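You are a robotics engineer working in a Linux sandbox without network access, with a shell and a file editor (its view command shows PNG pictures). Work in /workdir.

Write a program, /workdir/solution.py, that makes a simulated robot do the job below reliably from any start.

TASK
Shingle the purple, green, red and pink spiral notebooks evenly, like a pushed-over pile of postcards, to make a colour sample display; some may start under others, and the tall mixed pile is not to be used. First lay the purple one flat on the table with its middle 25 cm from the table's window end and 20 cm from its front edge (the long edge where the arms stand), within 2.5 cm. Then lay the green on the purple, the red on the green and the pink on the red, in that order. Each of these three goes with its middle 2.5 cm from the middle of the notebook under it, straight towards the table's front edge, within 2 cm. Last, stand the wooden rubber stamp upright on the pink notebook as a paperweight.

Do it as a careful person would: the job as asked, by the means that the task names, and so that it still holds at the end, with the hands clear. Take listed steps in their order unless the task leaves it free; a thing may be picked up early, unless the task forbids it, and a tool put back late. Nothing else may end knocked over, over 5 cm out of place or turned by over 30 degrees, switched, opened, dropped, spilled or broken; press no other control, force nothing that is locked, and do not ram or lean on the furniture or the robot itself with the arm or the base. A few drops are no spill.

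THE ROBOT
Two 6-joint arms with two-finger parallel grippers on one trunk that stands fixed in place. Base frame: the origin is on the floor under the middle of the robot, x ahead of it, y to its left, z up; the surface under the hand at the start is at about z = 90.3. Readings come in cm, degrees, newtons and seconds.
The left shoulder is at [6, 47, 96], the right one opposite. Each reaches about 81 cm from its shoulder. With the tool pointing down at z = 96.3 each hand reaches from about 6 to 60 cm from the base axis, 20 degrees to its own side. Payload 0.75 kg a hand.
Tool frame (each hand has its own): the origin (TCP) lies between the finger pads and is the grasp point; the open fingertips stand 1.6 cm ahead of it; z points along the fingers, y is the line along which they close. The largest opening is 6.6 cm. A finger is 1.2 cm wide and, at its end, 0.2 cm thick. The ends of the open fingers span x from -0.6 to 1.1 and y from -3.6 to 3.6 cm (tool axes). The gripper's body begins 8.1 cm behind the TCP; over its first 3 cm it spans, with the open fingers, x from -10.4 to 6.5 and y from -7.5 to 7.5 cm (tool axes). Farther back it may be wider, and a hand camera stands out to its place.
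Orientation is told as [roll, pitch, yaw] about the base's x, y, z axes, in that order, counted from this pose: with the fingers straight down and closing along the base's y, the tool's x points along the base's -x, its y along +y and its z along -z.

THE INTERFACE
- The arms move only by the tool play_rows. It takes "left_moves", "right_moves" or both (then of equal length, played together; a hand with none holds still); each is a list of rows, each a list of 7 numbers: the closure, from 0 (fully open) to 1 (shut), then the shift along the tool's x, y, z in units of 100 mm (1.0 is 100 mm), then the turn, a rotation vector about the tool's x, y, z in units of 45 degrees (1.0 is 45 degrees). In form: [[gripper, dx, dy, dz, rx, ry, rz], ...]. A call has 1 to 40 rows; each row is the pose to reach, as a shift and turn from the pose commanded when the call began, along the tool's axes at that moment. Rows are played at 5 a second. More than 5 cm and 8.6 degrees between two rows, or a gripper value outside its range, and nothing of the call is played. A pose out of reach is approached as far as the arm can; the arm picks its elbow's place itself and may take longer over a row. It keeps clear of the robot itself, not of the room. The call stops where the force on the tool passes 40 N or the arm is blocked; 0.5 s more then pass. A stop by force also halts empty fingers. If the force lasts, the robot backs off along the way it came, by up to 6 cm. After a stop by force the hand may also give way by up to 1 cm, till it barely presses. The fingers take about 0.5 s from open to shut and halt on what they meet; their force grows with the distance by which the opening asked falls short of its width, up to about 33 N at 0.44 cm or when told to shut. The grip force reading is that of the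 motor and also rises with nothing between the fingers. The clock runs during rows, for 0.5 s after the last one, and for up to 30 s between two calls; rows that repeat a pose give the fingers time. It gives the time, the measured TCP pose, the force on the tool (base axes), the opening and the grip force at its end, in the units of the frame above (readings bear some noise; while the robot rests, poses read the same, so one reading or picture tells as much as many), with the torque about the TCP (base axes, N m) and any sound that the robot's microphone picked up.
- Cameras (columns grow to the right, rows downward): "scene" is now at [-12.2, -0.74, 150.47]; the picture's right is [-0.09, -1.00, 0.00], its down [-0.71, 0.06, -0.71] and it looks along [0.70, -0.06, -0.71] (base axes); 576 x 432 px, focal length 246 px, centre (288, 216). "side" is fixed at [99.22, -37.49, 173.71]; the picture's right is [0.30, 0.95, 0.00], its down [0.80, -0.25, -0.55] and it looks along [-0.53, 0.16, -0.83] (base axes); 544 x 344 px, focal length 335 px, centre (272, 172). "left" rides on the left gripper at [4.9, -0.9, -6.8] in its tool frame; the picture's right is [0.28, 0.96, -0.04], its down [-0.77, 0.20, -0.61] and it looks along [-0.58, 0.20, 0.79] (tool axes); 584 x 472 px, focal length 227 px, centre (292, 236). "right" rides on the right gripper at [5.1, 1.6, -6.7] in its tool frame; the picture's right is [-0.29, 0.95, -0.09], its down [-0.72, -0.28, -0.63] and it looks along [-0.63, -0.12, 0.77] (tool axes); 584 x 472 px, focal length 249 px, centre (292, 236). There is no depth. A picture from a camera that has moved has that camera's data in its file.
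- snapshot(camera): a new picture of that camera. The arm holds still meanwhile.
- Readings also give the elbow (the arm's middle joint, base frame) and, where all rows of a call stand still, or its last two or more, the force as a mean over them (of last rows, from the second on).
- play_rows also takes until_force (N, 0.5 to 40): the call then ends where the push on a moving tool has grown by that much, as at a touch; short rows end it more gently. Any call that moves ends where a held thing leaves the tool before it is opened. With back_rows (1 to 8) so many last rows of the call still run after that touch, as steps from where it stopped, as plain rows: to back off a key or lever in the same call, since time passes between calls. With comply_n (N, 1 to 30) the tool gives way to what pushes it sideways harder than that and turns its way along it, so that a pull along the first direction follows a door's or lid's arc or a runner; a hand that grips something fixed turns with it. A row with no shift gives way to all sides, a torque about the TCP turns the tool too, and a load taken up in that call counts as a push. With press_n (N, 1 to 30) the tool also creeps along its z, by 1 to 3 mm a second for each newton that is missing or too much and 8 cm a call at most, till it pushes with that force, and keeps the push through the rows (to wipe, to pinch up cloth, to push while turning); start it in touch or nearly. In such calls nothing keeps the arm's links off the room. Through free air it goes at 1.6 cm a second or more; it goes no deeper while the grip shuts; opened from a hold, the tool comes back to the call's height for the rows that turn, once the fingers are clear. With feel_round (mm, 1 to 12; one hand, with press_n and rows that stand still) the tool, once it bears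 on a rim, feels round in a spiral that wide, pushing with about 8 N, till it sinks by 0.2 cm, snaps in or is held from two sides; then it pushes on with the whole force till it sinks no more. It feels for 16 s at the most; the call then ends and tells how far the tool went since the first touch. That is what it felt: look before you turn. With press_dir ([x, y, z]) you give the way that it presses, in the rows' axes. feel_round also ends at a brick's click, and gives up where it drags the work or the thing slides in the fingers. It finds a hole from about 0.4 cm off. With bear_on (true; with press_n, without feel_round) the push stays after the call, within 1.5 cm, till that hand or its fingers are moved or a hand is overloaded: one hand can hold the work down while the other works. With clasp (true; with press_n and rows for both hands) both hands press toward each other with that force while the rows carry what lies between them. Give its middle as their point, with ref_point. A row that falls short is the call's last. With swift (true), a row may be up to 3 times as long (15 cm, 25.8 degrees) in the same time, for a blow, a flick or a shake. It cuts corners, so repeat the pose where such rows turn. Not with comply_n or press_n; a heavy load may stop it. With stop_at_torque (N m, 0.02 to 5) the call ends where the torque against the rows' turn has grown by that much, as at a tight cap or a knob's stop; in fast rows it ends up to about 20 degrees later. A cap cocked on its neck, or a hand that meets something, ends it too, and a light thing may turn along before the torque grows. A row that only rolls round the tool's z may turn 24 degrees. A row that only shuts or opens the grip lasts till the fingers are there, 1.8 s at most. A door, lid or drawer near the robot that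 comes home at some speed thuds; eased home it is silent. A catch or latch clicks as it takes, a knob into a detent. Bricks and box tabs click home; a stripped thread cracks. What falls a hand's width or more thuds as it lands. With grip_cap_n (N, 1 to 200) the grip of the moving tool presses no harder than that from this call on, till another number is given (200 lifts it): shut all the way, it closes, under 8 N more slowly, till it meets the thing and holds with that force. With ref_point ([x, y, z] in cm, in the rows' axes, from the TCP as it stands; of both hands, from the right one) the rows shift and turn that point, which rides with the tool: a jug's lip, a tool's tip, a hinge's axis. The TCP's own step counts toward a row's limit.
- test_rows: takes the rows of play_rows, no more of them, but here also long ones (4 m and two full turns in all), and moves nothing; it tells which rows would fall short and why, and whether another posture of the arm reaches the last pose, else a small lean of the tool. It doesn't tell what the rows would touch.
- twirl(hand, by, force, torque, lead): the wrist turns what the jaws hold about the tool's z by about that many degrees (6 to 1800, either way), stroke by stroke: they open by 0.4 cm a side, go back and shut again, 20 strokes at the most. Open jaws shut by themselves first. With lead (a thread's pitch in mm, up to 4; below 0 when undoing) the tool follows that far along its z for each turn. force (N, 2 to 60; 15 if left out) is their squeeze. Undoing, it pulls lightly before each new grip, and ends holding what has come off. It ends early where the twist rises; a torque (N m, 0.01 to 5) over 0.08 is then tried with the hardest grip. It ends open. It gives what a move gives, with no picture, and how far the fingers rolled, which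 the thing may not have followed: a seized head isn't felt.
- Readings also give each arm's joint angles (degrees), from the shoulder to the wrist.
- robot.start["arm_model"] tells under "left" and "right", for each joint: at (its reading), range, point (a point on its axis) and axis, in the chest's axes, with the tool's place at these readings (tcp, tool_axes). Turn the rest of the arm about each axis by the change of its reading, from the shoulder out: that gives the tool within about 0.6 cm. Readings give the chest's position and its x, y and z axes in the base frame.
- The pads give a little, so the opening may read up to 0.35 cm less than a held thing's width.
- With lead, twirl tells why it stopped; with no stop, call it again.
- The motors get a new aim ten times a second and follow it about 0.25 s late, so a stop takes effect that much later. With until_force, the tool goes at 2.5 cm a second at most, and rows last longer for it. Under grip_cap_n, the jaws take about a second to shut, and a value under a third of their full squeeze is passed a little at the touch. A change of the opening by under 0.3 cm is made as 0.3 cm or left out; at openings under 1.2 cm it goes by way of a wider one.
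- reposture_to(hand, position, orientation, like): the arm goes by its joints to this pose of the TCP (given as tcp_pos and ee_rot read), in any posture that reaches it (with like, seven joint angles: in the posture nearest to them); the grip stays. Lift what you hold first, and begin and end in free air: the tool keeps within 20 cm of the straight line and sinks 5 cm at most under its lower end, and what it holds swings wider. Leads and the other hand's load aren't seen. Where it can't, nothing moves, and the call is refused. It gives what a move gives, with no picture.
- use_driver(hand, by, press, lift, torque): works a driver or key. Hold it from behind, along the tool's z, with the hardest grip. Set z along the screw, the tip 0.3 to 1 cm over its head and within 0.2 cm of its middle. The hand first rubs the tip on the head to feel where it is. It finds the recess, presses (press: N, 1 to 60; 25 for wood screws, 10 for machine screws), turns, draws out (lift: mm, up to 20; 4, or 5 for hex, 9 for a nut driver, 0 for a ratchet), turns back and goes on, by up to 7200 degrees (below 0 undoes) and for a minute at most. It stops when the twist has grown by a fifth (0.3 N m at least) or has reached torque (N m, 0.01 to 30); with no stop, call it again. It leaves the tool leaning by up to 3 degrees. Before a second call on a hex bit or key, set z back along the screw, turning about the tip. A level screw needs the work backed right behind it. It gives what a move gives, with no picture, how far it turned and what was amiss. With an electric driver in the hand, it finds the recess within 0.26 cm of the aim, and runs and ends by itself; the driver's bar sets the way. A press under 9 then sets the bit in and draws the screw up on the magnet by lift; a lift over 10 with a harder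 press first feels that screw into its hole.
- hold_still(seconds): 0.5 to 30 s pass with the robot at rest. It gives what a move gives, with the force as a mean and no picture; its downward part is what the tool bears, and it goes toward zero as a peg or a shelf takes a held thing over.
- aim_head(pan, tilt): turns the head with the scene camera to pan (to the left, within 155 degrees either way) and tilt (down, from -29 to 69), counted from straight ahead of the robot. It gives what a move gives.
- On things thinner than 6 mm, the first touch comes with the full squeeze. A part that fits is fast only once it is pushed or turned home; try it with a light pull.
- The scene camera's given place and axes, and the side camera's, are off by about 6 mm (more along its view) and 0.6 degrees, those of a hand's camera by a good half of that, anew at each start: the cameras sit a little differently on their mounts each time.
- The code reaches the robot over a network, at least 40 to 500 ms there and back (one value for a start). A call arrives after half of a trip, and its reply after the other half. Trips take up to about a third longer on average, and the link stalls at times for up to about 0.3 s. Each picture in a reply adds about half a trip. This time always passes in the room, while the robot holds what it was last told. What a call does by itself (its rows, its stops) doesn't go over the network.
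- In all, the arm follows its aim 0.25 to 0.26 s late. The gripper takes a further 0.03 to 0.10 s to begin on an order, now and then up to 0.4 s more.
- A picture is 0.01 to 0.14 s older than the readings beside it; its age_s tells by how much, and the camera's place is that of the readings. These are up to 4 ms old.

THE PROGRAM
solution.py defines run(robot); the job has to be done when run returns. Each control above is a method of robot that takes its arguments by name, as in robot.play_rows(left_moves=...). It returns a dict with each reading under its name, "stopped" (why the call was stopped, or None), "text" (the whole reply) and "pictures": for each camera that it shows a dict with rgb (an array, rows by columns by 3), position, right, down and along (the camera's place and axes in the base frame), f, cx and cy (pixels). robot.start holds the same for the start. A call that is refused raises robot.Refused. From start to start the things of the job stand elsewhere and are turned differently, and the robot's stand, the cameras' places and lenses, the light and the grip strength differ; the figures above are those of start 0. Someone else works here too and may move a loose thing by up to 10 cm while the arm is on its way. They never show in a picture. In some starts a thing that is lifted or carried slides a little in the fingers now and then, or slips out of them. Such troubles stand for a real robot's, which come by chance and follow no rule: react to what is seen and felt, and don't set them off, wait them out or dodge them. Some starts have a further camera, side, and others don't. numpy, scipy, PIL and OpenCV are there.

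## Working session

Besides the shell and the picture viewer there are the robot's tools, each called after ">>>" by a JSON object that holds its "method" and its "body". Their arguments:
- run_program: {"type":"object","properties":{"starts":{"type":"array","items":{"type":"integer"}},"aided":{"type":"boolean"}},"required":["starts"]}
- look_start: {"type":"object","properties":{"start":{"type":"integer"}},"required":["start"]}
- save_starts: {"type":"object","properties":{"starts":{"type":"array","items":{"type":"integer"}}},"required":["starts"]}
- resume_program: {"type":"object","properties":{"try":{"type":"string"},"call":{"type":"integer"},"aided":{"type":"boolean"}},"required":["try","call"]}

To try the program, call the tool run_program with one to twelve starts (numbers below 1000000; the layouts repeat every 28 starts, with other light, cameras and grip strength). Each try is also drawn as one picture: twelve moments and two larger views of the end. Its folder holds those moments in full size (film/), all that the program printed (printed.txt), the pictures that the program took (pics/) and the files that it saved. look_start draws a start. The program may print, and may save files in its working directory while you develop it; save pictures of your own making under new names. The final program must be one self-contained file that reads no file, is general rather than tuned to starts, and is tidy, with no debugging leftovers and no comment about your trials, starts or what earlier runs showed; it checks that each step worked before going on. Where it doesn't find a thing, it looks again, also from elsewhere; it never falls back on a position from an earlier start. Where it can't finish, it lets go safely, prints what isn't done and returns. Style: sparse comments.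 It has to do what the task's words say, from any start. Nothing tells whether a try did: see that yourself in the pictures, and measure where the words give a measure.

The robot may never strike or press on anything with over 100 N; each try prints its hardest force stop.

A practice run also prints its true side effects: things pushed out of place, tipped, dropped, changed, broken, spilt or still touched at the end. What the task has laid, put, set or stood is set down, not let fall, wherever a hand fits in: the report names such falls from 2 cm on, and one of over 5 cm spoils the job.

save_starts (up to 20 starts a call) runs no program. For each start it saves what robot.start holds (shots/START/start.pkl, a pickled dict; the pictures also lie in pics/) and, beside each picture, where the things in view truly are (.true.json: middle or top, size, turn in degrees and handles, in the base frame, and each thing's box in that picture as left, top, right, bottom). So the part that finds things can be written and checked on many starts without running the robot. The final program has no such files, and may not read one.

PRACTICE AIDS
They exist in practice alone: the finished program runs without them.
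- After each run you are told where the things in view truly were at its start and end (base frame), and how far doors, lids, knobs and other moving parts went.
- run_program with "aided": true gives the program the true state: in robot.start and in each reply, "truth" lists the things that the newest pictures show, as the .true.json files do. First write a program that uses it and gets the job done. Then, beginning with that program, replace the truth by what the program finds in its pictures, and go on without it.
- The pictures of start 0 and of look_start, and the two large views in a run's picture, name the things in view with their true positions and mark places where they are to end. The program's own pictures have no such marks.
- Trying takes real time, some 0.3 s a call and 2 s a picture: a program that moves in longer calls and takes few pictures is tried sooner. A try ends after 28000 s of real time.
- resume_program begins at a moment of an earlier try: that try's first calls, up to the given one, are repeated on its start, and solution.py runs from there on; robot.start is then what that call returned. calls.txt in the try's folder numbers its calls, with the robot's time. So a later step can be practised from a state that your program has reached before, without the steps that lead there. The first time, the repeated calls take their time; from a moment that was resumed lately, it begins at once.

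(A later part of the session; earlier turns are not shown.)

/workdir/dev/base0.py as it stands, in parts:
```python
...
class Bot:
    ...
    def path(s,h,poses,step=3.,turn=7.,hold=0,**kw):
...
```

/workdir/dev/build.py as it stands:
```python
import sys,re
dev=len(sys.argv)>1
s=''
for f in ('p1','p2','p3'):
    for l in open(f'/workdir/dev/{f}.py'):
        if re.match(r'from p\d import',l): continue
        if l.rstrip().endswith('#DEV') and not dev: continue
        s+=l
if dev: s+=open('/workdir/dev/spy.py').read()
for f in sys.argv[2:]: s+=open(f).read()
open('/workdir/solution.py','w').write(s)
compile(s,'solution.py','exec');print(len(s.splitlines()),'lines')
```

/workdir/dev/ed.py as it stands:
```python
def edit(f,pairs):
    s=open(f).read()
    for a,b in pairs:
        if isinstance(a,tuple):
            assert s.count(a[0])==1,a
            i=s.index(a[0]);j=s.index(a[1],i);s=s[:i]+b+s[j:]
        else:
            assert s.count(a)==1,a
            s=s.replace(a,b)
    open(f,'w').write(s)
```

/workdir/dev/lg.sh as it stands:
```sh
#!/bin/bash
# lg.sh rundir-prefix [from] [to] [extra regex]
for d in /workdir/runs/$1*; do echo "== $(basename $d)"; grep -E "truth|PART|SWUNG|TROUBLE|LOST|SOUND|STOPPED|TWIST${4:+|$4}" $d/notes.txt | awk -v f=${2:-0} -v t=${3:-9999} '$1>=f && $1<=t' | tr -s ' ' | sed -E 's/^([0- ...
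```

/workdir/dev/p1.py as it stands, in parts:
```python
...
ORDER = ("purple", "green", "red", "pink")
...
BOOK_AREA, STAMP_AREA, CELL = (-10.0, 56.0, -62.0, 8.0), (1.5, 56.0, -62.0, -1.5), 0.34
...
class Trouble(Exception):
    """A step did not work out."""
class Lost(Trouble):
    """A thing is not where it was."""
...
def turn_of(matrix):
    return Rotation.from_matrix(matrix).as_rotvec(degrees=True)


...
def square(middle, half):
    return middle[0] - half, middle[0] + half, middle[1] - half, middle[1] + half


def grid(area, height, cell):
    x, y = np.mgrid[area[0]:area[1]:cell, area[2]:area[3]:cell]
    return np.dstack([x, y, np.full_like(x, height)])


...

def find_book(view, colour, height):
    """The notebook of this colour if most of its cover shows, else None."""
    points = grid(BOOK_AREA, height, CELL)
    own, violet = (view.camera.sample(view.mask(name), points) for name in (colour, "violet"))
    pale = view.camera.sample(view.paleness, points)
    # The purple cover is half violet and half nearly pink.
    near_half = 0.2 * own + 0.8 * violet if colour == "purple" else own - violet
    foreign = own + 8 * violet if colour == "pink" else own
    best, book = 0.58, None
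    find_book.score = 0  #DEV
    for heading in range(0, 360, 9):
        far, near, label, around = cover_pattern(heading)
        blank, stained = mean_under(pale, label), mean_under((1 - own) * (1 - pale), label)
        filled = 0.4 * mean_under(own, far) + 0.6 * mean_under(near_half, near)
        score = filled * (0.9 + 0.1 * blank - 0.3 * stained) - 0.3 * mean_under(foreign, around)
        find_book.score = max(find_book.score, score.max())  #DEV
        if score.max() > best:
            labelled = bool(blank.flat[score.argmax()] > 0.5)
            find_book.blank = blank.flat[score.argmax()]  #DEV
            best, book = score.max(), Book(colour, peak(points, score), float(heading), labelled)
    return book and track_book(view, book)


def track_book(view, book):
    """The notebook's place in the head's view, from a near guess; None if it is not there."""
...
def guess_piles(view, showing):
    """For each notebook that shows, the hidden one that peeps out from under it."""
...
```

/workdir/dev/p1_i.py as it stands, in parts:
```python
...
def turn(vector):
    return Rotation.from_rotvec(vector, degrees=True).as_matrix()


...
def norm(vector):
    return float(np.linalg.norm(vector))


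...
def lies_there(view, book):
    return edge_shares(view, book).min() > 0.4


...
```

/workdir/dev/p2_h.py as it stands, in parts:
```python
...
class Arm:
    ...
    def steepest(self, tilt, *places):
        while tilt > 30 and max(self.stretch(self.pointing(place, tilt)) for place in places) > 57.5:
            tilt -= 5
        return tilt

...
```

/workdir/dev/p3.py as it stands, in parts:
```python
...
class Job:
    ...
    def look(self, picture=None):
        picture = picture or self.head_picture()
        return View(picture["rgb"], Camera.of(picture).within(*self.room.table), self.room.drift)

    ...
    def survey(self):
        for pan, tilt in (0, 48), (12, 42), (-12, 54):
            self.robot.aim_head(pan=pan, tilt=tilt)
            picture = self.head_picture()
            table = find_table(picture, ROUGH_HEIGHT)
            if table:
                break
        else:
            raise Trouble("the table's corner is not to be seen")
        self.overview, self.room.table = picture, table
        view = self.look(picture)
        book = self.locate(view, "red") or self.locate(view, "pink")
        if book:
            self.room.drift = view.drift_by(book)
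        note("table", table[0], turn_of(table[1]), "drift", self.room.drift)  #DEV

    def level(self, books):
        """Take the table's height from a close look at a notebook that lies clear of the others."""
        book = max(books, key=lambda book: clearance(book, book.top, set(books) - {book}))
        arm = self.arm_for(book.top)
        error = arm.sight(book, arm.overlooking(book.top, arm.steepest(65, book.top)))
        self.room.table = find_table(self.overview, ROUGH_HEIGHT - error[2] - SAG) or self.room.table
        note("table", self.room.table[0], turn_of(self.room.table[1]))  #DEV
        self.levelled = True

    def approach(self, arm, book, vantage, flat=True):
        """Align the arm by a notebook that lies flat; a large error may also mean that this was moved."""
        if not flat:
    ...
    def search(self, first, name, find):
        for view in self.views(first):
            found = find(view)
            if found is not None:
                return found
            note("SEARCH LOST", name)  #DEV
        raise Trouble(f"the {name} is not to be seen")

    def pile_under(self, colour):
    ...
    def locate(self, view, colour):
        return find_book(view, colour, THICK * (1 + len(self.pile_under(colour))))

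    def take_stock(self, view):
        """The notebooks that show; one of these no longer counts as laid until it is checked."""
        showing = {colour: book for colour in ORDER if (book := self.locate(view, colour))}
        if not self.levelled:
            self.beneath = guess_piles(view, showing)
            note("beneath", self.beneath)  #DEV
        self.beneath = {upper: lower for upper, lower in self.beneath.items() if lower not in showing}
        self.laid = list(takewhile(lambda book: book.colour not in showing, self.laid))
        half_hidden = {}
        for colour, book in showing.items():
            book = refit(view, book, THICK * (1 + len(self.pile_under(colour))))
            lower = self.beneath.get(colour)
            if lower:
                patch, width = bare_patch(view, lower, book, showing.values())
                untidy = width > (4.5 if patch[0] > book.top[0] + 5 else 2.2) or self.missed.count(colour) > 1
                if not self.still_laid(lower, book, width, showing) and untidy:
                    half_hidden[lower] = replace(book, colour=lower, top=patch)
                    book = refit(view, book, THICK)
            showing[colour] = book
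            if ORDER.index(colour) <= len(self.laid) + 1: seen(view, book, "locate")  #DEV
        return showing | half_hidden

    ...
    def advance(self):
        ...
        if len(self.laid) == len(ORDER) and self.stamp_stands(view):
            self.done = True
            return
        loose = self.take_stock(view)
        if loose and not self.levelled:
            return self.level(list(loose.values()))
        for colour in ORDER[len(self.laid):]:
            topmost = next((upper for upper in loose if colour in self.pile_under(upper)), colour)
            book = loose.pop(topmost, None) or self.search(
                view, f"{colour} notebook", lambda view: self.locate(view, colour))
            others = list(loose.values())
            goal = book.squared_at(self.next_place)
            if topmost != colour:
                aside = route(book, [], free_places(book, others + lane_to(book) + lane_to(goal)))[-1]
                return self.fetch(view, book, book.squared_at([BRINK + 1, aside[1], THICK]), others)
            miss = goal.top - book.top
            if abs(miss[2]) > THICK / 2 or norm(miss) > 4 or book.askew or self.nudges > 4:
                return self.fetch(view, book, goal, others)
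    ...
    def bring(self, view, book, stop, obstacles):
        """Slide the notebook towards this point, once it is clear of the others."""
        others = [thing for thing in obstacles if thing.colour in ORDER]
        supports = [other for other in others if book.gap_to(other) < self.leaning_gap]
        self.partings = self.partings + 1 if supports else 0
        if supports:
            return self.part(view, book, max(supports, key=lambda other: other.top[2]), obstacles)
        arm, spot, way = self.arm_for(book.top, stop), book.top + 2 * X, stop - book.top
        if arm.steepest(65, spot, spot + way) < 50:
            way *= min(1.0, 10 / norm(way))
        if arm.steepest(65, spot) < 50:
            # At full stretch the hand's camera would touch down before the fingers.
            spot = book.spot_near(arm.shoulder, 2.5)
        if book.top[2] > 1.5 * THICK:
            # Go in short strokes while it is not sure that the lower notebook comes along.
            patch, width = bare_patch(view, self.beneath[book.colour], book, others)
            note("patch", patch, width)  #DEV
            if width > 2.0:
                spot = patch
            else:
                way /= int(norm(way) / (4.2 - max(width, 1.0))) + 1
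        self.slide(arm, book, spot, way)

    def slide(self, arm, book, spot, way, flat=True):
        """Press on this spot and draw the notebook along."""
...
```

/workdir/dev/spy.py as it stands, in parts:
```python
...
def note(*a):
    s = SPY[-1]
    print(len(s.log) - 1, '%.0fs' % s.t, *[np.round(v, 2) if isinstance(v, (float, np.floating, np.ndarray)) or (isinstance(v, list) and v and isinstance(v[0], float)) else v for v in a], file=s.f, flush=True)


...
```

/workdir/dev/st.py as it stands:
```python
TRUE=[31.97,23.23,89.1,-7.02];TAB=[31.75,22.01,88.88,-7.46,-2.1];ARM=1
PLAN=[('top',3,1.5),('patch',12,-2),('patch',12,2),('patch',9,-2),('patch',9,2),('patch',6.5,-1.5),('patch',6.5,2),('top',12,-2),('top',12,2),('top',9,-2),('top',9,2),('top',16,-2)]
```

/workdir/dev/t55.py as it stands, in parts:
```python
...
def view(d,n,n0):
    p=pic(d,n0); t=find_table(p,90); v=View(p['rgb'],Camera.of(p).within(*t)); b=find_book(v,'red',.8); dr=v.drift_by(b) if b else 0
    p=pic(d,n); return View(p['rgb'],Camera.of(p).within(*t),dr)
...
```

```bash
cd /workdir/dev; cat res.py r553.py; python3 - <<'EOF'
from ed import edit
edit('p1.py',[('''def find_book(view, colour, height):
    """The notebook of this colour if most of its cover shows, else None."""
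    points = grid(BOOK_AREA, height, CELL)''','''def find_book(view, colour, height, area=BOOK_AREA, least=0.58):
    """The notebook of this colour if enough of its cover shows, else None."""
    points = grid(area, height, CELL)'''),('best, book = 0.58, None','best, book = least, None')])
edit('p3.py',[('''        note("table", table[0], turn_of(table[1]), "drift", self.room.drift)  #DEV
''','''        note("table", table[0], turn_of(table[1]), "drift", self.room.drift)  #DEV
        self.beneath = self.find_piles(self.look(picture))
        note("beneath", self.beneath)  #DEV

    def find_piles(self, view):
        """Which notebook lies under which; each one that shows can hide only one other."""
        showing = self.showing(view)
        for colour in ORDER:
            if colour not in showing and 2 * len(showing) < len(ORDER):
                with suppress(Lost):
                    showing[colour] = self.seek(view, colour)
        return guess_piles(view, showing)
'''),
('''        raise Trouble(f"the {name} is not to be seen")
''','''        raise Lost(f"the {name} is not to be seen")

    def seek(self, view, colour):
        """Search for a notebook; the head then places it more exactly, even if its cover glares."""
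        book = self.search(view, f"{colour} notebook", lambda view: self.locate(view, colour))
        note("SEEK", book.top)  #DEV
        return find_book(self.look(), colour, book.top[2], square(book.top, 12), least=0.15) or book
'''),
('''    def take_stock(self, view):''','''    def showing(self, view):
        return {colour: book for colour in ORDER if (book := self.locate(view, colour))}

    def take_stock(self, view):'''),
('''        showing = {colour: book for colour in ORDER if (book := self.locate(view, colour))}
        if not self.levelled:
            self.beneath = guess_piles(view, showing)
            note("beneath", self.beneath)  #DEV
''','''        showing = self.showing(view)
'''),
('''loose.pop(topmost, None) or self.search(
                view, f"{colour} notebook", lambda view: self.locate(view, colour))''','''loose.pop(topmost, None) or self.seek(view, colour)''')])
EOF
python3 - <<'EOF'
import sys; sys.path.insert(0,'/workdir/dev')
from t55 import *
for n in 5,141,157,161,176,179:
    v=view('/workdir/runs/062_start751',n,5)
    for off in (0,0),(4,-2),(-4,3):
        b=find_book(v,'purple',1.6,square(np.array([{5:12}.get(n,18.7),-38.2])+off,12),0.15); print(n,round(find_book.score,2),b and (b.top,round(b.heading),b.labelled),track_book.share)
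EOF
```

```text
_spy_init = Spy.__init__
def spy_init(s, robot):
    _spy_init(s, robot)
    o = dict(robot.hold_still(seconds=0.5))
    o["pictures"] = {c: robot.snapshot(camera=c)["pictures"][c] for c in ("left", "right")}
    o.setdefault("arm_model", {'left': {'at': [61.14, 22.77, 0.0, 56.41, 0.0, 101.74, 61.07], 'range': [[-175.0, 175.0], [-104.0, 70.0], [0.0, 0.0], [2.0, 178.0], [-175.0, 175.0], [-105.0, 126.0], [-175.0, 175.0]], 'point': [[6.0, 47.0, -4.8], [6.0, 47.0, 0.0], [6.0, 47.0, 0.0], [14.25, 32.02, 25.36], [23.73, 14.81, 29.11], [28.48, 6.21, 30.99], [28.39, 6.36, 20.51]], 'axis': [[0.0, 0.0, -1.0], [0.8758, 0.4826, 0.0], [0.0, 0.0, 0.0], [0.8758, 0.4826, 0.0], [-0.474, 0.8603, -0.1877], [0.8758, 0.4826, 0.0], [0.0077, -0.0141, 0.9999]], 'slides': [False, False, False, False, False, False, False], 'tcp': [28.33, 6.49, 11.01], 'tool_axes': [[-1.0, 0.0004, 0.0069], [0.0005, 0.9999, 0.0141], [-0.0069, 0.0141, -0.9999]]}, 'right': {'at': [38.76, -0.01, 0.0, 87.75, 0.1, 92.92, 38.69], 'range': [[-175.0, 175.0], [-104.0, 70.0], [0.0, 0.0], [2.0, 178.0], [-175.0, 175.0], [-105.0, 126.0], [-175.0, 175.0]], 'point': [[6.0, -47.0, -4.81], [6.0, -47.0, 0.0], [6.0, -47.0, 0.0], [10.64, -43.27, 30.0], [26.22, -30.76, 30.79], [34.01, -24.51, 31.18], [33.91, -24.57, 20.71]], 'axis': [[0.0, 0.0, 1.0], [-0.6261, 0.7798, 0.0], [0.0, 0.0, 0.0], [-0.6261, 0.7798, 0.0], [0.7791, 0.6256, 0.0394], [-0.6261, 0.7797, 0.0018], [-0.01, -0.0058, -0.9999]], 'slides': [False, False, False, False, False, False, False], 'tcp': [33.82, -24.62, 11.21], 'tool_axes': [[-1.0, -0.0005, 0.0092], [-0.0006, 1.0, -0.0058], [-0.0092, -0.0058, -0.9999]]}})
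    o.setdefault("chest position", [0.02, -0.0, 96.01])
    s.start = o
Spy.__init__ = spy_init


MOST_STEPS = STEPS
_init = Job.__init__
def init(job, robot):
    _init(job, robot)
    robot.frame = np.array([16.92, 21.36, 89.3]), turn(4.25 * Z)
    job.survey()
    job.beneath = {"green": "purple", "red": "pink"}
    job.level([job.locate(job.look(), "green")])
    for arm in job.arms[::-1]:
        arm.park()
        book = job.locate(job.look(), "green")
        job.approach(arm, book, arm.overlooking(book.top, arm.steepest(60, book.top)))
        arm.park()
    job.carrier = job.arms[1]
    job.laid = [Book("purple", book.top - SHINGLE_STEP, 1., True)]
    job.stamp_home = job.locate_stamp(job.look(job.overview))
Job.__init__ = init
5 0.46 (array([ 12.32, -38.64,   1.6 ]), -1, True) [0.   0.85 1.   0.65 1.   1.   1.   1.  ]
5 0.47 (array([ 12.3 , -38.64,   1.6 ]), 0, True) [0.   0.75 1.   0.7  1.   1.   1.   1.  ]
5 0.45 (array([ 12.33, -38.64,   1.6 ]), 359, True) [0.   0.85 1.   0.75 1.   1.   1.   1.  ]
141 0.03 None [1. 1. 1. 1. 1. 1. 1. 1.]
141 0.03 None [1. 1. 1. 1. 1. 1. 1. 1.]
141 0.03 None [1. 1. 1. 1. 1. 1. 1. 1.]
157 0.03 None [1. 1. 1. 1. 1. 1. 1. 1.]
157 0.03 None [1. 1. 1. 1. 1. 1. 1. 1.]
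157 0.03 None [1. 1. 1. 1. 1. 1. 1. 1.]
161 0.03 None [1. 1. 1. 1. 1. 1. 1. 1.]
161 0.03 None [1. 1. 1. 1. 1. 1. 1. 1.]
161 0.03 None [1. 1. 1. 1. 1. 1. 1. 1.]
176 0.23 None [0.   0.35 0.4  0.   1.   1.   0.55 0.  ]
176 0.23 None [0.   0.35 0.4  0.   1.   1.   0.5  0.  ]
176 0.23 None [0.   0.35 0.4  0.   1.   1.   0.55 0.  ]
179 0.02 None [1. 1. 1. 1. 1. 1. 1. 1.]
179 0.02 None [1. 1. 1. 1. 1. 1. 1. 1.]
179 0.02 None [1. 1. 1. 1. 1. 1. 1. 1.]
```

```bash
cd /workdir/dev; python3 - <<'EOF'
from ed import edit
edit('p3.py',[('''        if arm.steepest(65, spot, spot + way) < 50:
            way *= min(1.0, 10 / norm(way))''','''        seen_flat = lies_there(view, book)
        if not seen_flat or arm.steepest(65, spot, spot + way) < 50:
            way *= min(1.0, 9 / norm(way))'''),
('''        self.slide(arm, book, spot, way)

    def slide''','''        self.slide(arm, book, spot, way, seen_flat)

    def slide''')])
EOF
cat > r751.py <<'EOF'

MOST_STEPS = STEPS
_init = Job.__init__
def init(job, robot):
    _init(job, robot)
    robot.frame = np.array([29.62, 9.09, 90.1]), turn(0.42 * Z)
    job.survey()
    job.beneath = {"purple": "green"}
Job.__init__ = init
EOF
printf 'STEPS=30\n' > st.py; python3 build.py dev st.py res.py r751.py; sed -n 139,143p ../runs/062_start751/calls.txt | cut -c1-100
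```

```text
1448 lines
139 194.2 s play_rows
140 196.3 s play_rows
141 196.4 s snapshot
142 198.1 s snapshot
143 200.7 s play_rows
```

>>> {"method": "resume_program", "body": {"try": "062_start751", "call": 141, "aided": true}}

```text
start 751: the program ran to its end; ended at 628 s after 305 calls; force stops 2, the hardest at 46 N; side effects: none; picture: runs/063_start751/film.png
truly, at the start (base frame, cm): spiral notebook middle [41.9, -29.0, 91.2], turned -90.0 degrees; packing table window end top [57.8, -15.7, 90.1], turned -90.0 degrees; spiral notebook middle [43.4, -29.0, 90.4], turned -90.0 degrees; spiral notebook middle [41.7, -2.0, 91.2], turned -90.0 degrees; spiral notebook middle [43.2, -1.6, 90.4], turned -90.0 degrees; rubber stamp middle [67.1, -24.8, 94.0], turned 138.0 degrees; notebook cover middle [41.7, -1.8, 91.6], turned to -0.0 degrees (shut 0.0, open 185.0); notebook cover middle [43.2, -1.8, 90.8], turned to -0.0 degrees (shut 0.0, open 185.0); notebook cover middle [41.9, -28.8, 91.6], turned to -0.0 degrees (shut 0.0, open 185.0); notebook cover middle [43.4, -28.8, 90.8], turned to -0.0 degrees (shut 0.0, open 185.0); tape end middle [41.5, -62.2, 100.6], its own corners [[37.1, -61.1, 98.9], [37.1, -63.5, 98.9], [45.7, -63.4, 102.6], [45.7, -61.0, 102.6]], 100% lying open
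truly, at the end (base frame, cm): spiral notebook middle [50.0, -15.8, 90.4], turned -87.0 degrees; packing table window end top [57.8, -15.7, 90.1], turned -90.0 degrees; spiral notebook middle [48.0, -16.1, 91.2], turned -88.0 degrees; spiral notebook middle [45.9, -16.2, 92.0], turned -86.0 degrees; spiral notebook middle [43.5, -15.9, 92.8], turned -85.0 degrees; rubber stamp middle [45.0, -16.4, 97.2], turned 157.0 degrees; tape reel middle [46.8, -62.2, 97.4], turned to 0.1 degrees (shut 0.0, open 360.0); tape dispenser middle [44.8, -62.2, 94.7], turned -90.0 degrees; notebook cover middle [43.5, -16.1, 93.2], turned to -0.0 degrees (shut 0.0, open 185.0); notebook cover middle [45.9, -16.0, 92.4], turned to -0.0 degrees (shut 0.0, open 185.0); notebook cover middle [47.9, -15.9, 91.6], turned to -0.0 degrees (shut 0.0, open 185.0); notebook cover middle [50.0, -15.6, 90.8], turned to -0.0 degrees (shut 0.0, open 185.0); wire nippers middle [62.0, -55.3, 90.6], turned -79.0 degrees; nipper handle middle [61.4, -59.4, 90.6], turned to -0.0 degrees (shut 0.0, open 16.0)
truly, parts that move: notebook cover turns from 0 (shut) to 185 (open) degrees: -0 at the start, -0 to -0 on the way, -0 at the end; notebook cover turns from 0 (shut) to 185 (open) degrees: -0 at the start, -0 to -0 on the way, -0 at the end; notebook cover turns from 0 (shut) to 185 (open) degrees: -0 at the start, -0 to -0 on the way, -0 at the end; notebook cover turns from 0 (shut) to 185 (open) degrees: -0 at the start, -0 to -0 on the way, -0 at the end; tape reel turns from 0 (shut) to 360 (open) degrees: 0.1 at the start, 0.1 to 0.1 on the way, 0.1 at the end; nipper handle turns from 0 (shut) to 16 (open) degrees: -0 at the start, -0 to -0 on the way, -0 at the end; notebook cover turns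 from 0 (shut) to 185 (open) degrees: -0 at the start, -0 to -0 on the way, -0 at the end; notebook cover turns from 0 (shut) to 185 (open) degrees: -0 at the start, -0 to -0 on the way, -0 at the end
Done.
```

```bash
cd /workdir/dev; bash lg.sh 063_start751 0 130 'slide|SEEK|beneath' | tr '|' '\n' | cut -c1-110 | paste -sd'|'; grep -h "align" ../runs/06[23]_*/notes.txt | sed -E 's/.*\] \[([^]]*)\] drift.*/\1/' | python3 -c "
import sys,numpy as np
v=np.array([np.sort(np.array(l.split(),float))[1:].mean() for l in sys.stdin]); print(len(v),np.sort(v)[:10].round(2))"
```

```text
== 063_start751|2 s[18.7 -38.2 1.1] y1 s[19.1 -38.5 0.3] y-0 s[1.8 -50.6 0.3] y-14 s[3.9 -12.8 0.3] y1 r[37.2 -34.2 3.9] y48|2 beneath {'red': 'purple', 'pink': 'green'}|7 SEARCH LOST purple notebook|8 SEARCH LOST purple notebook|11 SEEK [21.3 -37.7 1.6]|12 slide purple [23.3 -37.7 1.6] [-3. -0.0 0.]|18 s[19.1 -38. 1.1] y1|22 s[17.8 -37.8 1.1] y1 s[18. -38.2 0.3] y1|22 SEARCH LOST purple notebook|23 SEARCH LOST purple notebook|26 SEEK [20.5 -37.4 1.6]|27 slide purple [22.5 -37.4 1.6] [-3. 0.0 0.]|33 s[18.1 -37.7 1.1] y1|37 s[16.8 -37.3 1.1] y2 s[16.8 -37.9 0.3] y1|37 SEARCH LOST purple notebook|38 SEARCH LOST purple notebook|41 SEEK [19.4 -37.0 1.6]|42 slide purple [21.4 -37.0 1.6] [-3. 0.0 0.]|51 s[15.6 -37.1 1.1] y3 s[15.7 -37.8 0.3] y1|51 SEARCH LOST purple notebook|52 SEARCH LOST purple notebook|55 SEEK [18.3 -36.9 1.6]|56 slide purple [20.3 -36.9 1.6] [-3. -0.0 0.]|61 s[15.9 -37. 1.1] y3|65 s[14.6 -37. 1.1] y3 s[14.6 -37.8 0.3] y2|65 SEARCH LOST purple notebook|66 SEARCH LOST purple notebook|69 SEEK [17.1 -36.8 1.6]|70 slide purple [19.1 -36.8 1.6] [-3. 0.0 0.]|75 s[14.9 -36.9 1.1] y3|79 s[13.5 -36.9 1.1] y3 s[13.3 -37.8 0.3] y2|79 SEARCH LOST purple notebook|80 SEARCH LOST purple notebook|83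 SEEK [16.0 -37.0 1.6]|84 slide purple [15.6 -37.3 1.6] [-2.7 0.0 0.]|99 s[10.3 -37.2 1.1] y3 s[10.1 -38.2 0.3] y2|99 slide purple [12.3 -37.6 1.6] [-2.5 0. 0.]|110 s[7.3 -37.5 1.1] y3 s[7. -38.6 0.3] y2|110 slide purple [9.3 -37.9 1.6] [-2.3 -0.0 0.]|122 s[4.5 -37.9 1.1] y4 s[5.6 -38.9 0.3] y1|122 slide purple [6.5 -38.4 1.6] [-1.9 -0. 0.]
186 [0.68 0.72 0.94 0.97 0.97 0.97 0.98 0.98 0.98 0.98]
```

```bash
cd /workdir/dev; grep -H "align" ../runs/06[23]_*/notes.txt | python3 -c "
import sys,re,numpy as np
for l in sys.stdin:
    v=np.sort(np.array(re.search(r'\] \[([^]]*)\] drift',l)[1].split(),float))[1:].mean()
    if v<.95: print(l[8:60],v.round(2))"; python3 build.py dev
```

```text
062_start727/notes.txt:7 11s align right purple [ 0. 0.68
062_start727/notes.txt:11 18s align right purple [ 0 0.72
062_start727/notes.txt:60 94s align right purple [ 0 0.94
1427 lines
```

>>> {"method": "run_program", "body": {"starts": [751,4027,3003,4036], "aided": true}}

```text
start 751: the program ran to its end; ended at 358 s after 247 calls; force stops 0; side effects: none; picture: runs/064_start751/film.png
truly, at the start (base frame, cm): spiral notebook middle [41.9, -29.0, 91.2], turned -90.0 degrees; packing table window end top [57.8, -15.7, 90.1], turned -90.0 degrees; spiral notebook middle [43.4, -29.0, 90.4], turned -90.0 degrees; spiral notebook middle [41.7, -2.0, 91.2], turned -90.0 degrees; spiral notebook middle [43.2, -1.6, 90.4], turned -90.0 degrees; rubber stamp middle [67.1, -24.8, 94.0], turned 138.0 degrees; notebook cover middle [41.7, -1.8, 91.6], turned to -0.0 degrees (shut 0.0, open 185.0); notebook cover middle [43.2, -1.8, 90.8], turned to -0.0 degrees (shut 0.0, open 185.0); notebook cover middle [41.9, -28.8, 91.6], turned to -0.0 degrees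 (shut 0.0, open 185.0); notebook cover middle [43.4, -28.8, 90.8], turned to -0.0 degrees (shut 0.0, open 185.0); tape end middle [41.5, -62.2, 100.6], its own corners [[37.1, -61.1, 98.9], [37.1, -63.5, 98.9], [45.7, -63.4, 102.6], [45.7, -61.0, 102.6]], 100% lying open
truly, at the end (base frame, cm): spiral notebook middle [49.9, -15.4, 90.4], turned -86.0 degrees; packing table window end top [57.8, -15.7, 90.1], turned -90.0 degrees; spiral notebook middle [47.9, -15.5, 91.2], turned -86.0 degrees; spiral notebook middle [45.4, -15.5, 92.0], turned -87.0 degrees; spiral notebook middle [42.6, -15.2, 92.8], turned -86.0 degrees; rubber stamp middle [44.9, -15.7, 97.2], turned 156.0 degrees; tape end middle [41.5, -62.2, 100.6], its own corners [[37.1, -61.1, 98.9], [37.1, -63.5, 98.9], [45.7, -63.4, 102.6], [45.7, -61.0, 102.6]], 100% lying open; tape reel middle [46.8, -62.2, 97.4], turned to 0.1 degrees (shut 0.0, open 360.0); tape dispenser middle [44.8, -62.2, 94.7], turned -90.0 degrees; notebook cover middle [42.6, -15.4, 93.2], turned to -0.0 degrees (shut 0.0, open 185.0); notebook cover middle [45.4, -15.3, 92.4], turned to -0.0 degrees (shut 0.0, open 185.0); notebook cover middle [47.9, -15.3, 91.6], turned to -0.0 degrees (shut 0.0, open 185.0); notebook cover middle [49.9, -15.3, 90.8], turned to -0.0 degrees (shut 0.0, open 185.0); wire nippers middle [62.0, -55.3, 90.6], turned -79.0 degrees; nipper handle middle [61.4, -59.4, 90.6], turned to -0.0 degrees (shut 0.0, open 16.0)
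truly, parts that move: notebook cover turns from 0 (shut) to 185 (open) degrees: -0 at the start, -0 to -0 on the way, -0 at the end; notebook cover turns from 0 (shut) to 185 (open) degrees: -0 at the start, -0 to -0 on the way, -0 at the end; notebook cover turns from 0 (shut) to 185 (open) degrees: -0 at the start, -0 to -0 on the way, -0 at the end; notebook cover turns from 0 (shut) to 185 (open) degrees: -0 at the start, -0 to -0 on the way, -0 at the end; tape reel turns from 0 (shut) to 360 (open) degrees: 0.1 at the start, 0.1 to 0.1 on the way, 0.1 at the end; nipper handle turns from 0 (shut) to 16 (open) degrees: -0 at the start, -0 to -0 on the way, -0 at the end; notebook cover turns from 0 (shut) to 185 (open) degrees: -0 at the start, -0 to -0 on the way, -0 at the end; notebook cover turns from 0 (shut) to 185 (open) degrees: -0 at the start, -0 to -0 on the way, -0 at the end
Done.

start 4027: the program ran to its end; ended at 107 s after 74 calls; force stops 0; side effects: none; picture: runs/064_start4027/film.png
truly, at the start (base frame, cm): spiral notebook middle [41.9, -29.0, 91.2], turned -90.0 degrees; packing table window end top [57.8, -15.7, 90.1], turned -90.0 degrees; spiral notebook middle [43.4, -29.0, 90.4], turned -90.0 degrees; spiral notebook middle [41.7, -2.0, 91.2], turned -90.0 degrees; spiral notebook middle [43.2, -1.6, 90.4], turned -90.0 degrees; rubber stamp middle [67.1, -24.8, 94.0], turned 138.0 degrees; notebook cover middle [41.7, -1.8, 91.6], turned to -0.0 degrees (shut 0.0, open 185.0); notebook cover middle [43.2, -1.8, 90.8], turned to -0.0 degrees (shut 0.0, open 185.0); notebook cover middle [41.9, -28.8, 91.6], turned to -0.0 degrees (shut 0.0, open 185.0); notebook cover middle [43.4, -28.8, 90.8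], turned to -0.0 degrees (shut 0.0, open 185.0); tape end middle [41.5, -62.2, 100.6], its own corners [[37.1, -61.0, 98.9], [37.1, -63.4, 98.9], [45.8, -63.4, 102.6], [45.8, -61.0, 102.6]], 100% lying open; tape reel middle [46.8, -62.2, 97.4], turned to 0.1 degrees (shut 0.0, open 360.0); tape dispenser middle [44.8, -62.2, 94.7], turned -90.0 degrees
truly, at the end (base frame, cm): spiral notebook middle [38.5, -29.1, 91.2], turned -90.0 degrees; packing table window end top [57.8, -15.7, 90.1], turned -90.0 degrees; spiral notebook middle [40.0, -29.2, 90.4], turned -90.0 degrees; spiral notebook middle [41.7, -2.0, 91.2], turned -90.0 degrees; spiral notebook middle [43.2, -1.6, 90.4], turned -90.0 degrees; rubber stamp middle [67.1, -24.8, 94.0], turned 138.0 degrees; notebook cover middle [38.5, -29.0, 91.6], turned to -0.0 degrees (shut 0.0, open 185.0); notebook cover middle [40.0, -29.0, 90.8], turned to -0.0 degrees (shut 0.0, open 185.0); tape end middle [41.5, -62.2, 100.6], its own corners [[37.1, -61.0, 98.9], [37.1, -63.4, 98.9], [45.8, -63.4, 102.6], [45.8, -61.0, 102.6]], 100% lying open; tape reel middle [46.8, -62.2, 97.4], turned to 0.1 degrees (shut 0.0, open 360.0); tape dispenser middle [44.8, -62.2, 94.7], turned -90.0 degrees; wire nippers middle [62.0, -55.3, 90.6], turned -79.0 degrees; nipper handle middle [61.4, -59.4, 90.6], turned to -0.0 degrees (shut 0.0, open 16.0)
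truly, parts that move: notebook cover turns from 0 (shut) to 185 (open) degrees: -0 at the start, -0 to -0 on the way, -0 at the end; notebook cover turns from 0 (shut) to 185 (open) degrees: -0 at the start, -0 to -0 on the way, -0 at the end; notebook cover turns from 0 (shut) to 185 (open) degrees: -0 at the start, -0 to -0 on the way, -0 at the end; notebook cover turns from 0 (shut) to 185 (open) degrees: -0 at the start, -0 to -0 on the way, -0 at the end; tape reel turns from 0 (shut) to 360 (open) degrees: 0.1 at the start, 0.1 to 0.1 on the way, 0.1 at the end; nipper handle turns from 0 (shut) to 16 (open) degrees: -0 at the start, -0 to -0 on the way, -0 at the end; notebook cover turns from 0 (shut) to 185 (open) degrees: -0 at the start, -0 to -0 on the way, -0 at the end; notebook cover turns from 0 (shut) to 185 (open) degrees: -0 at the start, -0 to -0 on the way, -0 at the end
Setback: the purple notebook is not where it was
Setback: the purple notebook is not where it was
Setback: the purple notebook is not where it was
Setback: the purple notebook is not where it was
Setback: the purple notebook is not where it was
Setback: the purple notebook is not where it was
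Setback: the purple notebook is not where it was
Setback: the purple notebook is not where it was
Setback: the purple notebook is not where it was
Setback: the purple notebook is not where it was
Not done: laying the purple notebook, laying the green notebook, laying the red notebook, laying the pink notebook, standing the stamp on top.

start 3003: the program ran to its end; ended at 339 s after 244 calls; force stops 0; side effects: none; picture: runs/064_start3003/film.png
truly, at the start (base frame, cm): spiral notebook middle [42.8, -3.0, 91.3], turned -91.0 degrees; packing table window end top [59.1, 9.9, 90.2], turned -91.0 degrees; spiral notebook middle [44.3, -3.0, 90.5], turned -91.0 degrees; spiral notebook middle [43.3, 24.0, 91.3], turned -91.0 degrees; spiral notebook middle [44.8, 24.3, 90.5], turned -91.0 degrees; rubber stamp middle [60.4, -10.6, 94.1], turned -59.0 degrees; notebook cover middle [42.8, -2.8, 91.7], turned to -0.0 degrees (shut 0.0, open 185.0); notebook cover middle [44.3, -2.8, 90.9], turned to -0.0 degrees (shut 0.0, open 185.0); notebook cover middle [43.3, 24.2, 91.7], turned to -0.0 degrees (shut 0.0, open 185.0); notebook cover middle [44.8, 24.2, 90.9], turned to -0.0 degrees (shut 0.0, open 185.0); tape reel middle [46.9, -36.3, 97.5], turned to 0.1 degrees (shut 0.0, open 360.0); tape dispenser middle [44.9, -36.3, 94.8], turned -91.0 degrees
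truly, at the end (base frame, cm): spiral notebook middle [51.1, 10.0, 90.5], turned -93.0 degrees; packing table window end top [59.1, 9.9, 90.2], turned -91.0 degrees; spiral notebook middle [49.0, 10.1, 91.3], turned -94.0 degrees; spiral notebook middle [46.6, 10.1, 92.1], turned -93.0 degrees; spiral notebook middle [43.8, 10.5, 92.9], turned -92.0 degrees; rubber stamp middle [45.7, 10.3, 97.2], turned -38.0 degrees; tape end middle [41.6, -36.2, 100.7], its own corners [[37.2, -34.9, 99.0], [37.2, -37.3, 99.0], [45.8, -37.5, 102.7], [45.9, -35.1, 102.7]], 100% lying open; tape reel middle [46.9, -36.3, 97.5], turned to 0.1 degrees (shut 0.0, open 360.0); tape dispenser middle [44.9, -36.3, 94.8], turned -91.0 degrees; wrapping film sheet middle [43.3, -60.1, 90.2], its own corners [[31.6, -42.7, 90.2], [29.5, -76.0, 90.2], [55.0, -77.6, 90.2], [57.1, -44.3, 90.2]], 100% lying open; wrapping film sheet middle [43.4, -60.2, 90.2], its own corners [[31.5, -42.9, 90.2], [29.7, -76.2, 90.2], [55.3, -77.6, 90.2], [57.1, -44.3, 90.2]], 100% lying open; wrapping film sheet middle [43.5, -60.5, 90.2], its own corners [[31.5, -43.2, 90.2], [29.9, -76.5, 90.2], [55.5, -77.8, 90.2], [57.1, -44.4, 90.2]], 100% lying open; notebook cover middle [43.8, 10.3, 93.3], turned to -0.0 degrees (shut 0.0, open 185.0); notebook cover middle [66.0, -46.1, 95.7], turned to -0.0 degrees (shut 0.0, open 185.0); notebook cover middle [46.6, 10.3, 92.5], turned to -0.0 degrees (shut 0.0, open 185.0); spiral notebook middle [66.1, -46.2, 95.3], turned -63.0 degrees
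truly, parts that move: notebook cover turns from 0 (shut) to 185 (open) degrees: -0 at the start, -0 to -0 on the way, -0 at the end; notebook cover turns from 0 (shut) to 185 (open) degrees: -0 at the start, -0 to -0 on the way, -0 at the end; notebook cover turns from 0 (shut) to 185 (open) degrees: -0 at the start, -0 to -0 on the way, -0 at the end; notebook cover turns from 0 (shut) to 185 (open) degrees: -0 at the start, -0 to -0 on the way, -0 at the end; tape reel turns from 0 (shut) to 360 (open) degrees: 0.1 at the start, 0.1 to 0.1 on the way, 0.1 at the end; notebook cover turns from 0 (shut) to 185 (open) degrees: -0 at the start, -0 to -0 on the way, -0 at the end; notebook cover turns from 0 (shut) to 185 (open) degrees: -0 at the start, -0 to -0 on the way, -0 at the end; nipper handle turns from 0 (shut) to 16 (open) degrees: -0 at the start, -0 to -0 on the way, -0 at the end
Done.

start 4036: the program ran to its end; ended at 529 s after 371 calls; force stops 3, the hardest at 40 N; side effects: none; picture: runs/064_start4036/film.png
truly, at the start (base frame, cm): spiral notebook middle [41.2, -25.7, 92.0], turned -94.0 degrees; packing table window end top [58.2, -13.8, 90.9], turned -94.0 degrees; spiral notebook middle [42.7, -25.8, 91.2], turned -94.0 degrees; spiral notebook middle [43.2, 1.2, 92.0], turned -94.0 degrees; spiral notebook middle [44.8, 1.4, 91.2], turned -94.0 degrees; rubber stamp middle [67.7, -21.7, 94.8], turned -32.0 degrees; notebook cover middle [43.3, 1.4, 92.4], turned to -0.0 degrees (shut 0.0, open 185.0); notebook cover middle [44.8, 1.2, 91.6], turned to -0.0 degrees (shut 0.0, open 185.0); notebook cover middle [41.2, -25.6, 92.4], turned to -0.0 degrees (shut 0.0, open 185.0); notebook cover middle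 [42.7, -25.7, 91.6], turned to -0.0 degrees (shut 0.0, open 185.0); tape end middle [38.0, -58.8, 101.4], its own corners [[33.8, -57.3, 99.7], [33.6, -59.7, 99.7], [42.2, -60.4, 103.4], [42.4, -58.0, 103.4]], 100% lying open; tape reel middle [43.4, -59.3, 98.2], turned to 0.1 degrees (shut 0.0, open 360.0); tape dispenser middle [41.4, -59.1, 95.5], turned -95.0 degrees; wire nippers middle [62.3, -52.5, 91.4], turned -77.0 degrees
truly, at the end (base frame, cm): spiral notebook middle [50.3, -13.1, 91.2], turned -91.0 degrees; packing table window end top [58.2, -13.8, 90.9], turned -94.0 degrees; spiral notebook middle [48.3, -13.0, 92.0], turned -92.0 degrees; spiral notebook middle [45.9, -12.7, 92.8], turned -92.0 degrees; spiral notebook middle [43.5, -12.2, 93.6], turned -90.0 degrees; rubber stamp middle [45.4, -13.2, 98.0], turned -14.0 degrees; tape end middle [38.0, -58.8, 101.4], its own corners [[33.8, -57.3, 99.7], [33.6, -59.7, 99.7], [42.2, -60.4, 103.4], [42.4, -58.0, 103.4]], 100% lying open; tape reel middle [43.4, -59.3, 98.2], turned to 0.1 degrees (shut 0.0, open 360.0); tape dispenser middle [41.4, -59.1, 95.5], turned -95.0 degrees; wire nippers middle [62.3, -52.5, 91.4], turned -77.0 degrees; notebook cover middle [43.5, -12.4, 94.0], turned to -0.0 degrees (shut 0.0, open 185.0); nipper handle middle [61.9, -56.7, 91.4], turned to -0.0 degrees (shut 0.0, open 16.0); notebook cover middle [45.9, -12.6, 93.2], turned to -0.0 degrees (shut 0.0, open 185.0); notebook cover middle [48.3, -12.9, 92.4], turned to -0.0 degrees (shut 0.0, open 185.0); notebook cover middle [50.3, -12.9, 91.6], turned to -0.0 degrees (shut 0.0, open 185.0); notebook cover middle [64.1, -63.7, 95.6], turned to -0.0 degrees (shut 0.0, open 185.0)
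truly, parts that move: notebook cover turns from 0 (shut) to 185 (open) degrees: -0 at the start, -0 to -0 on the way, -0 at the end; notebook cover turns from 0 (shut) to 185 (open) degrees: -0 at the start, -0 to -0 on the way, -0 at the end; notebook cover turns from 0 (shut) to 185 (open) degrees: -0 at the start, -0 to -0 on the way, -0 at the end; notebook cover turns from 0 (shut) to 185 (open) degrees: -0 at the start, -0 to -0 on the way, -0 at the end; tape reel turns from 0 (shut) to 360 (open) degrees: 0.1 at the start, 0.1 to 0.1 on the way, 0.1 at the end; nipper handle turns from 0 (shut) to 16 (open) degrees: -0 at the start, -0 to -0 on the way, -0 at the end; notebook cover turns from 0 (shut) to 185 (open) degrees: -0 at the start, -0 to -0 on the way, -0 at the end; notebook cover turns from 0 (shut) to 185 (open) degrees: -0 at the start, -0 to -0 on the way, -0 at the end
Setback: the pinch missed the purple notebook
Setback: the right arm stopped: stopped in row 1 (right hand): the force on the tool passed its limit at 40 N (the readings are from after the stop); the commanded pose is now the measured one
Setback: the right arm stopped: stopped in row 1 (right hand): the force on the tool passed its limit at 40 N (the readings are from after the stop); the commanded pose is now the measured one
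Setback: the right arm stopped: stopped in row 1 (right hand): the force on the tool passed its limit at 40 N (the readings are from after the stop); the commanded pose is now the measured one
Done.
```

```bash
cd /workdir/dev; d=../runs/064_start4027; grep -E "table|mount|align|locate|TROUBLE|bias" $d/notes.txt | head -22 | tr -s ' ' | cut -c1-170; ls $d | head -30 | paste -sd' '; ls $d/pics | grep right.png | paste -sd' '; grep align ../runs/062_start727/notes.txt | head -3 | cut -c1-170;  bash lg.sh 064_start4036 0 190 'slide|pressed|dragged|shut|NUDG|patch|locate purple' | tr '|' '\n' | cut -c1-90 | paste -sd'|'
```

```text
4 6s table [29.63 8.3 90. ] [ 0. 0. -0.02] drift -7.1
5 6s locate purple [ 8.5 -37.88 1.6 ] 0.48 [0.8 0.7 0. 0.75 1. 0.05 0. 0. ] err [-3.51 0.3 0.1 ] 0.9
7 12s mount right [-0.27 -0.07 0.42] [0.92 1. 1. 0.75 1. 1. ]
7 12s align right purple [-3.4 -0.35 -0.32 -0.5 -1.92 0.5 ] [1. 1. 1. 1. 1. 1. 1. 1.] drift 0.0
7 12s table [29.6 8.3 90.02] [ 0. 0. -0.01]
9 14s locate purple [ 8.47 -37.89 1.6 ] 0.39 [0.9 0.7 0. 0.75 1. 0. 0. 0. ] err [-3.53 0.29 0.1 ] 0.81
11 17s align right purple [-3.39 -0.33 -0.24 -0.55 -1.67 0.57] [1. 1. 1. 1. 1. 1. 1. 1.] drift 0.0
12 17s bias [-3.38 -0.33 -0.24] [-0.53 -1.6 0.61] [ 28.5 -27.6 0. 119.3 0.1 63.3 -0.1]
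15 20s align right purple [ 0.08 -0.45 -0.26 0.26 0.05 -0.18] [1. 1. 0.7 1. 1. 1. 1. 1. ] drift 0.0
15 20s bias [-3.45 -0.52 -0.22] [-0.49 -1.5 0.54] [ 24. -20.6 0. 114.1 3.2 63.1 -4.2]
24 33s locate purple [ 8.42 -38. 1.6 ] 0.26 [1. 1. 1. 1. 1. 1. 1. 1.] err [-0.18 0.26 0.1 ] 0.68
27 37s align right purple [ 3.46 -0.11 -0.12 0.73 0.59 0.25] [1. 0.5 0. 0.7 0.75 0. 0. 0.25] drift 0.0
27 37s TROUBLE the purple notebook is not where it was
30 41s locate purple [ 8.43 -38. 1.6 ] 0.22 [1. 1. 1. 1. 1. 1. 1. 1.] err [-0.17 0.26 0.1 ] 0.65
32 44s align right purple [ 3.45 0. -0.19 0.65 0.33 0.13] [1. 0.5 0. 0.7 0.55 0. 0. 0.15] drift 0.0
32 44s TROUBLE the purple notebook is not where it was
35 48s locate purple [ 8.44 -38. 1.6 ] 0.19 [1. 1. 1. 1. 1. 1. 1. 1.] err [-0.16 0.25 0.1 ] 0.61
37 52s align right purple [ 3.5 -0.03 -0.17 0.85 0.41 0.12] [1. 0.55 0. 0.75 0.95 0. 0. 0.35] drift 0.0
37 52s TROUBLE the purple notebook is not where it was
40 56s locate purple [ 8.43 -37.99 1.6 ] 0.39 [1. 1. 1. 1. 1. 1. 1. 1.] err [-0.17 0.27 0.1 ] 0.81
42 59s align right purple [ 3.47 -0.12 -0.16 0.9 0.28 0.15] [1. 0.5 0. 0.7 0.4 0. 0. 0.1] drift 0.0
42 59s TROUBLE the purple notebook is not where it was
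calls.txt d005.jpg d007.jpg d009.jpg d011.jpg d012.jpg d015.jpg d020.jpg d024.jpg d027.jpg d030.jpg d032.jpg d035.jpg d037.jpg d040.jpg d042.jpg d045.jpg d047.jpg d050.jpg d052.jpg d055.jpg d057.jpg d060.jpg d062.jpg d065.jpg d067.jpg d070.jpg d072.jpg film film.png
000_right.png 008_right.png 013_right.png 017_right.png 031_right.png 037_right.png 043_right.png 049_right.png 055_right.png 061_right.png 067_right.png 073_right.png 079_right.png 085_right.png
7 11s align right purple [ 0.31  1.86 -0.23  0.39 -2.17  1.9 ] [1.   0.7  0.   0.95 1.   0.05 0.05 1.  ] drift 0.0
11 18s align right purple [ 0.4   1.96 -0.12  0.63 -2.68  1.94] [1.   0.65 0.   0.95 1.   0.4  0.05 1.  ] drift 0.0
15 21s align right purple [-0.19  0.09  0.11 -1.05  0.85 -0.51] [1.   1.   0.6  1.   1.   1.   1.   0.95] drift 0.0
== 064_start4036|0 s[11.9 -38.1 1.1] y0 s[13.4 -38.1 0.3] y0 s[11.9 -11.2 1.1] y0 s[13.5 -10.8 0.3] y0 r[38|5 locate purple [12.3 -39.0 1.6] 0.8|9 locate purple [12.1 -38.3 1.6] 0.9|9 patch [-2.3 -53.8 0.8] 0.0|9 slide purple [14.1 -38.3 1.6] [-3.1 -0.0 0.]|16 pressed right tip [14.3 -38.1 1.3] o 0.0|18 dragged right tip [11.8 -38.2 1.3] o 0.0|21 s[11. -38.4 1.1] y0 s[13. -38.2 0.3] y0|21 locate purple [11.2 -38.6 1.6] 1.0|21 patch [18.8 -35.0 0.8] 0.8|21 slide purple [13.2 -38.6 1.6] [-2.8 0. 0.]|28 pressed right tip [13.8 -38.2 1.3] o 0.0|30 dragged right tip [11.7 -38.3 1.3] o 0.0|33 s[8.4 -38.8 1.1] y0|33 locate purple [8.4 -39.0 1.6] 0.4|33 patch [16.2 -35.1 0.8] 1.2|33 slide purple [10.4 -39.0 1.6] [-2.9 0.0 0.]|39 pressed right tip [10.7 -38.9 1.3] o 0.0|41 dragged right tip [8.3 -38.9 1.3] o 0.0|44 s[5.5 -39. 1.] y0 t7|44 locate purple [5.0 -39.2 1.6] -1.7|44 patch [14.2 -35.7 0.8] 2.6|44 slide purple [14.2 -35.7 0.8] [-2.4 0.0 0.]|54 pressed right tip [14.9 -35.2 1.3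] o 0.0|56 dragged right tip [13.2 -35.3 1.3] o 0.0|59 s[3.2 -39.5 0.8] y2 t8 s[11.4 -38.4 0.3] y0|59 locate purple [2.6 -39.6 1.6] 0.0|72 shut right tip [-2.2 -39.7 3.8] o 0.0|76 TROUBLE the pinch missed the purple notebook|79 locate purple [3.3 -40.0 0.8] 0.0|79 PARTT [0. -8. -0.]|79 slide purple [5. -39.8 1.2] [10. 0. 0.]|82 STOPPED stopped in row 1 (right hand): the force on the tool passed its limit at 40 N (|82 TROUBLE the right arm stopped: stopped in row 1 (right hand): the force on the tool pas|85 s[4.2 -38.9 0.9] y-1 t7 s[12.5 -38.1 0.3] y-2|85 locate purple [3.6 -39.0 1.6] -2.1|85 patch [13.6 -36.9 0.8] 3.6|85 slide purple [13.6 -36.9 0.8] [-1.0 0.0 0.]|96 pressed right tip [13.7 -36.8 1.9] o 0.0|98 dragged right tip [13.1 -36.9 2.0] o 0.0|101 s[2.6 -39.3 0.7] y-2 t9 s[11.2 -38.6 0.3] y-2|101 locate purple [2.5 -39.7 0.8] 356.5|101 PARTT [-0.4 -6.9 -0.]|101 slide purple [4.6 -39.9 1.2] [10.3 0. 0.]|105 pressed right tip [5.0 -39.5 2.3] o 0.0|106 s[3.1 -39.1 0.7] y-2 t8 s[11.7 -38.4 0.3] y-2|107 dragged right tip [14.3 -39.4 2.5] o 0.0|110 s[12.3 -39.5 0.9] y-3 t5 s[20.9 -38.6 0.3] y-3|110 locate purple [12.6 -39.9 0.8] 356.5|110 PARTT [-2.9 0.1 -0.]|121 STOPPED stopped in row 1 (right hand): the force on the tool passed its limit at 40 N |121 TROUBLE the right arm stopped: stopped in row 1 (right hand): the force on the tool pa|124 s[11.2 -39.4 0.9] y-2 t5 s[19.8 -38.3 0.3] y-3|124 locate purple [10.8 -39.4 1.6] 356.8|124 patch [18.8 -35.3 0.8] 1.6|124 slide purple [12.8 -39.4 1.6] [-2.0 0.0 0.]|128 pressed right tip [13.5 -38.8 2.2] o 0.0|129 s[11.9 -39. 0.9] y-3 t5 s[20.4 -38.1 0.3] y-4|130 dragged right tip [11.4 -39.3 2.1] o 0.0|133 s[9.6 -39.5 0.8] y-4 t4|133 locate purple [9.2 -39.6 1.6] 354.8|133 patch [15.6 -35.1 0.8] 1.6|133 slide purple [11.2 -39.6 1.6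] [-2.2 0.0 0.]|139 pressed right tip [11.8 -39.4 2.2] o 0.0|141 dragged right tip [10.0 -39.4 2.1] o 0.0|144 s[7.7 -39.7 0.3] y-4|144 locate purple [7.8 -40. 0.8] 356.8|144 PARTT [-1.5 0.0 -0.]|162 STOPPED stopped in row 1 (right hand): the force on the tool passed its limit at 40 N |162 TROUBLE the right arm stopped: stopped in row 1 (right hand): the force on the tool pa|165 s[5.6 -38.7 0.3] y0 s[18.3 -38. 0.3] y-2|165 locate purple [5.6 -38.9 0.8] 0.2|165 slide purple [7.6 -38.9 0.8] [-3.0 -0.0 0.]|170 pressed right tip [8.3 -38.4 1.0] o 0.0|172 dragged right tip [5.9 -38.4 0.9] o 0.0|175 s[2.8 -39. 0.3] y-1|175 locate purple [2.9 -39.3 0.8] 0.0|184 shut right tip [-1.4 -39.4 3.0] o 0.7|187 s[3.3 -24.7 5.] y0 t9
```

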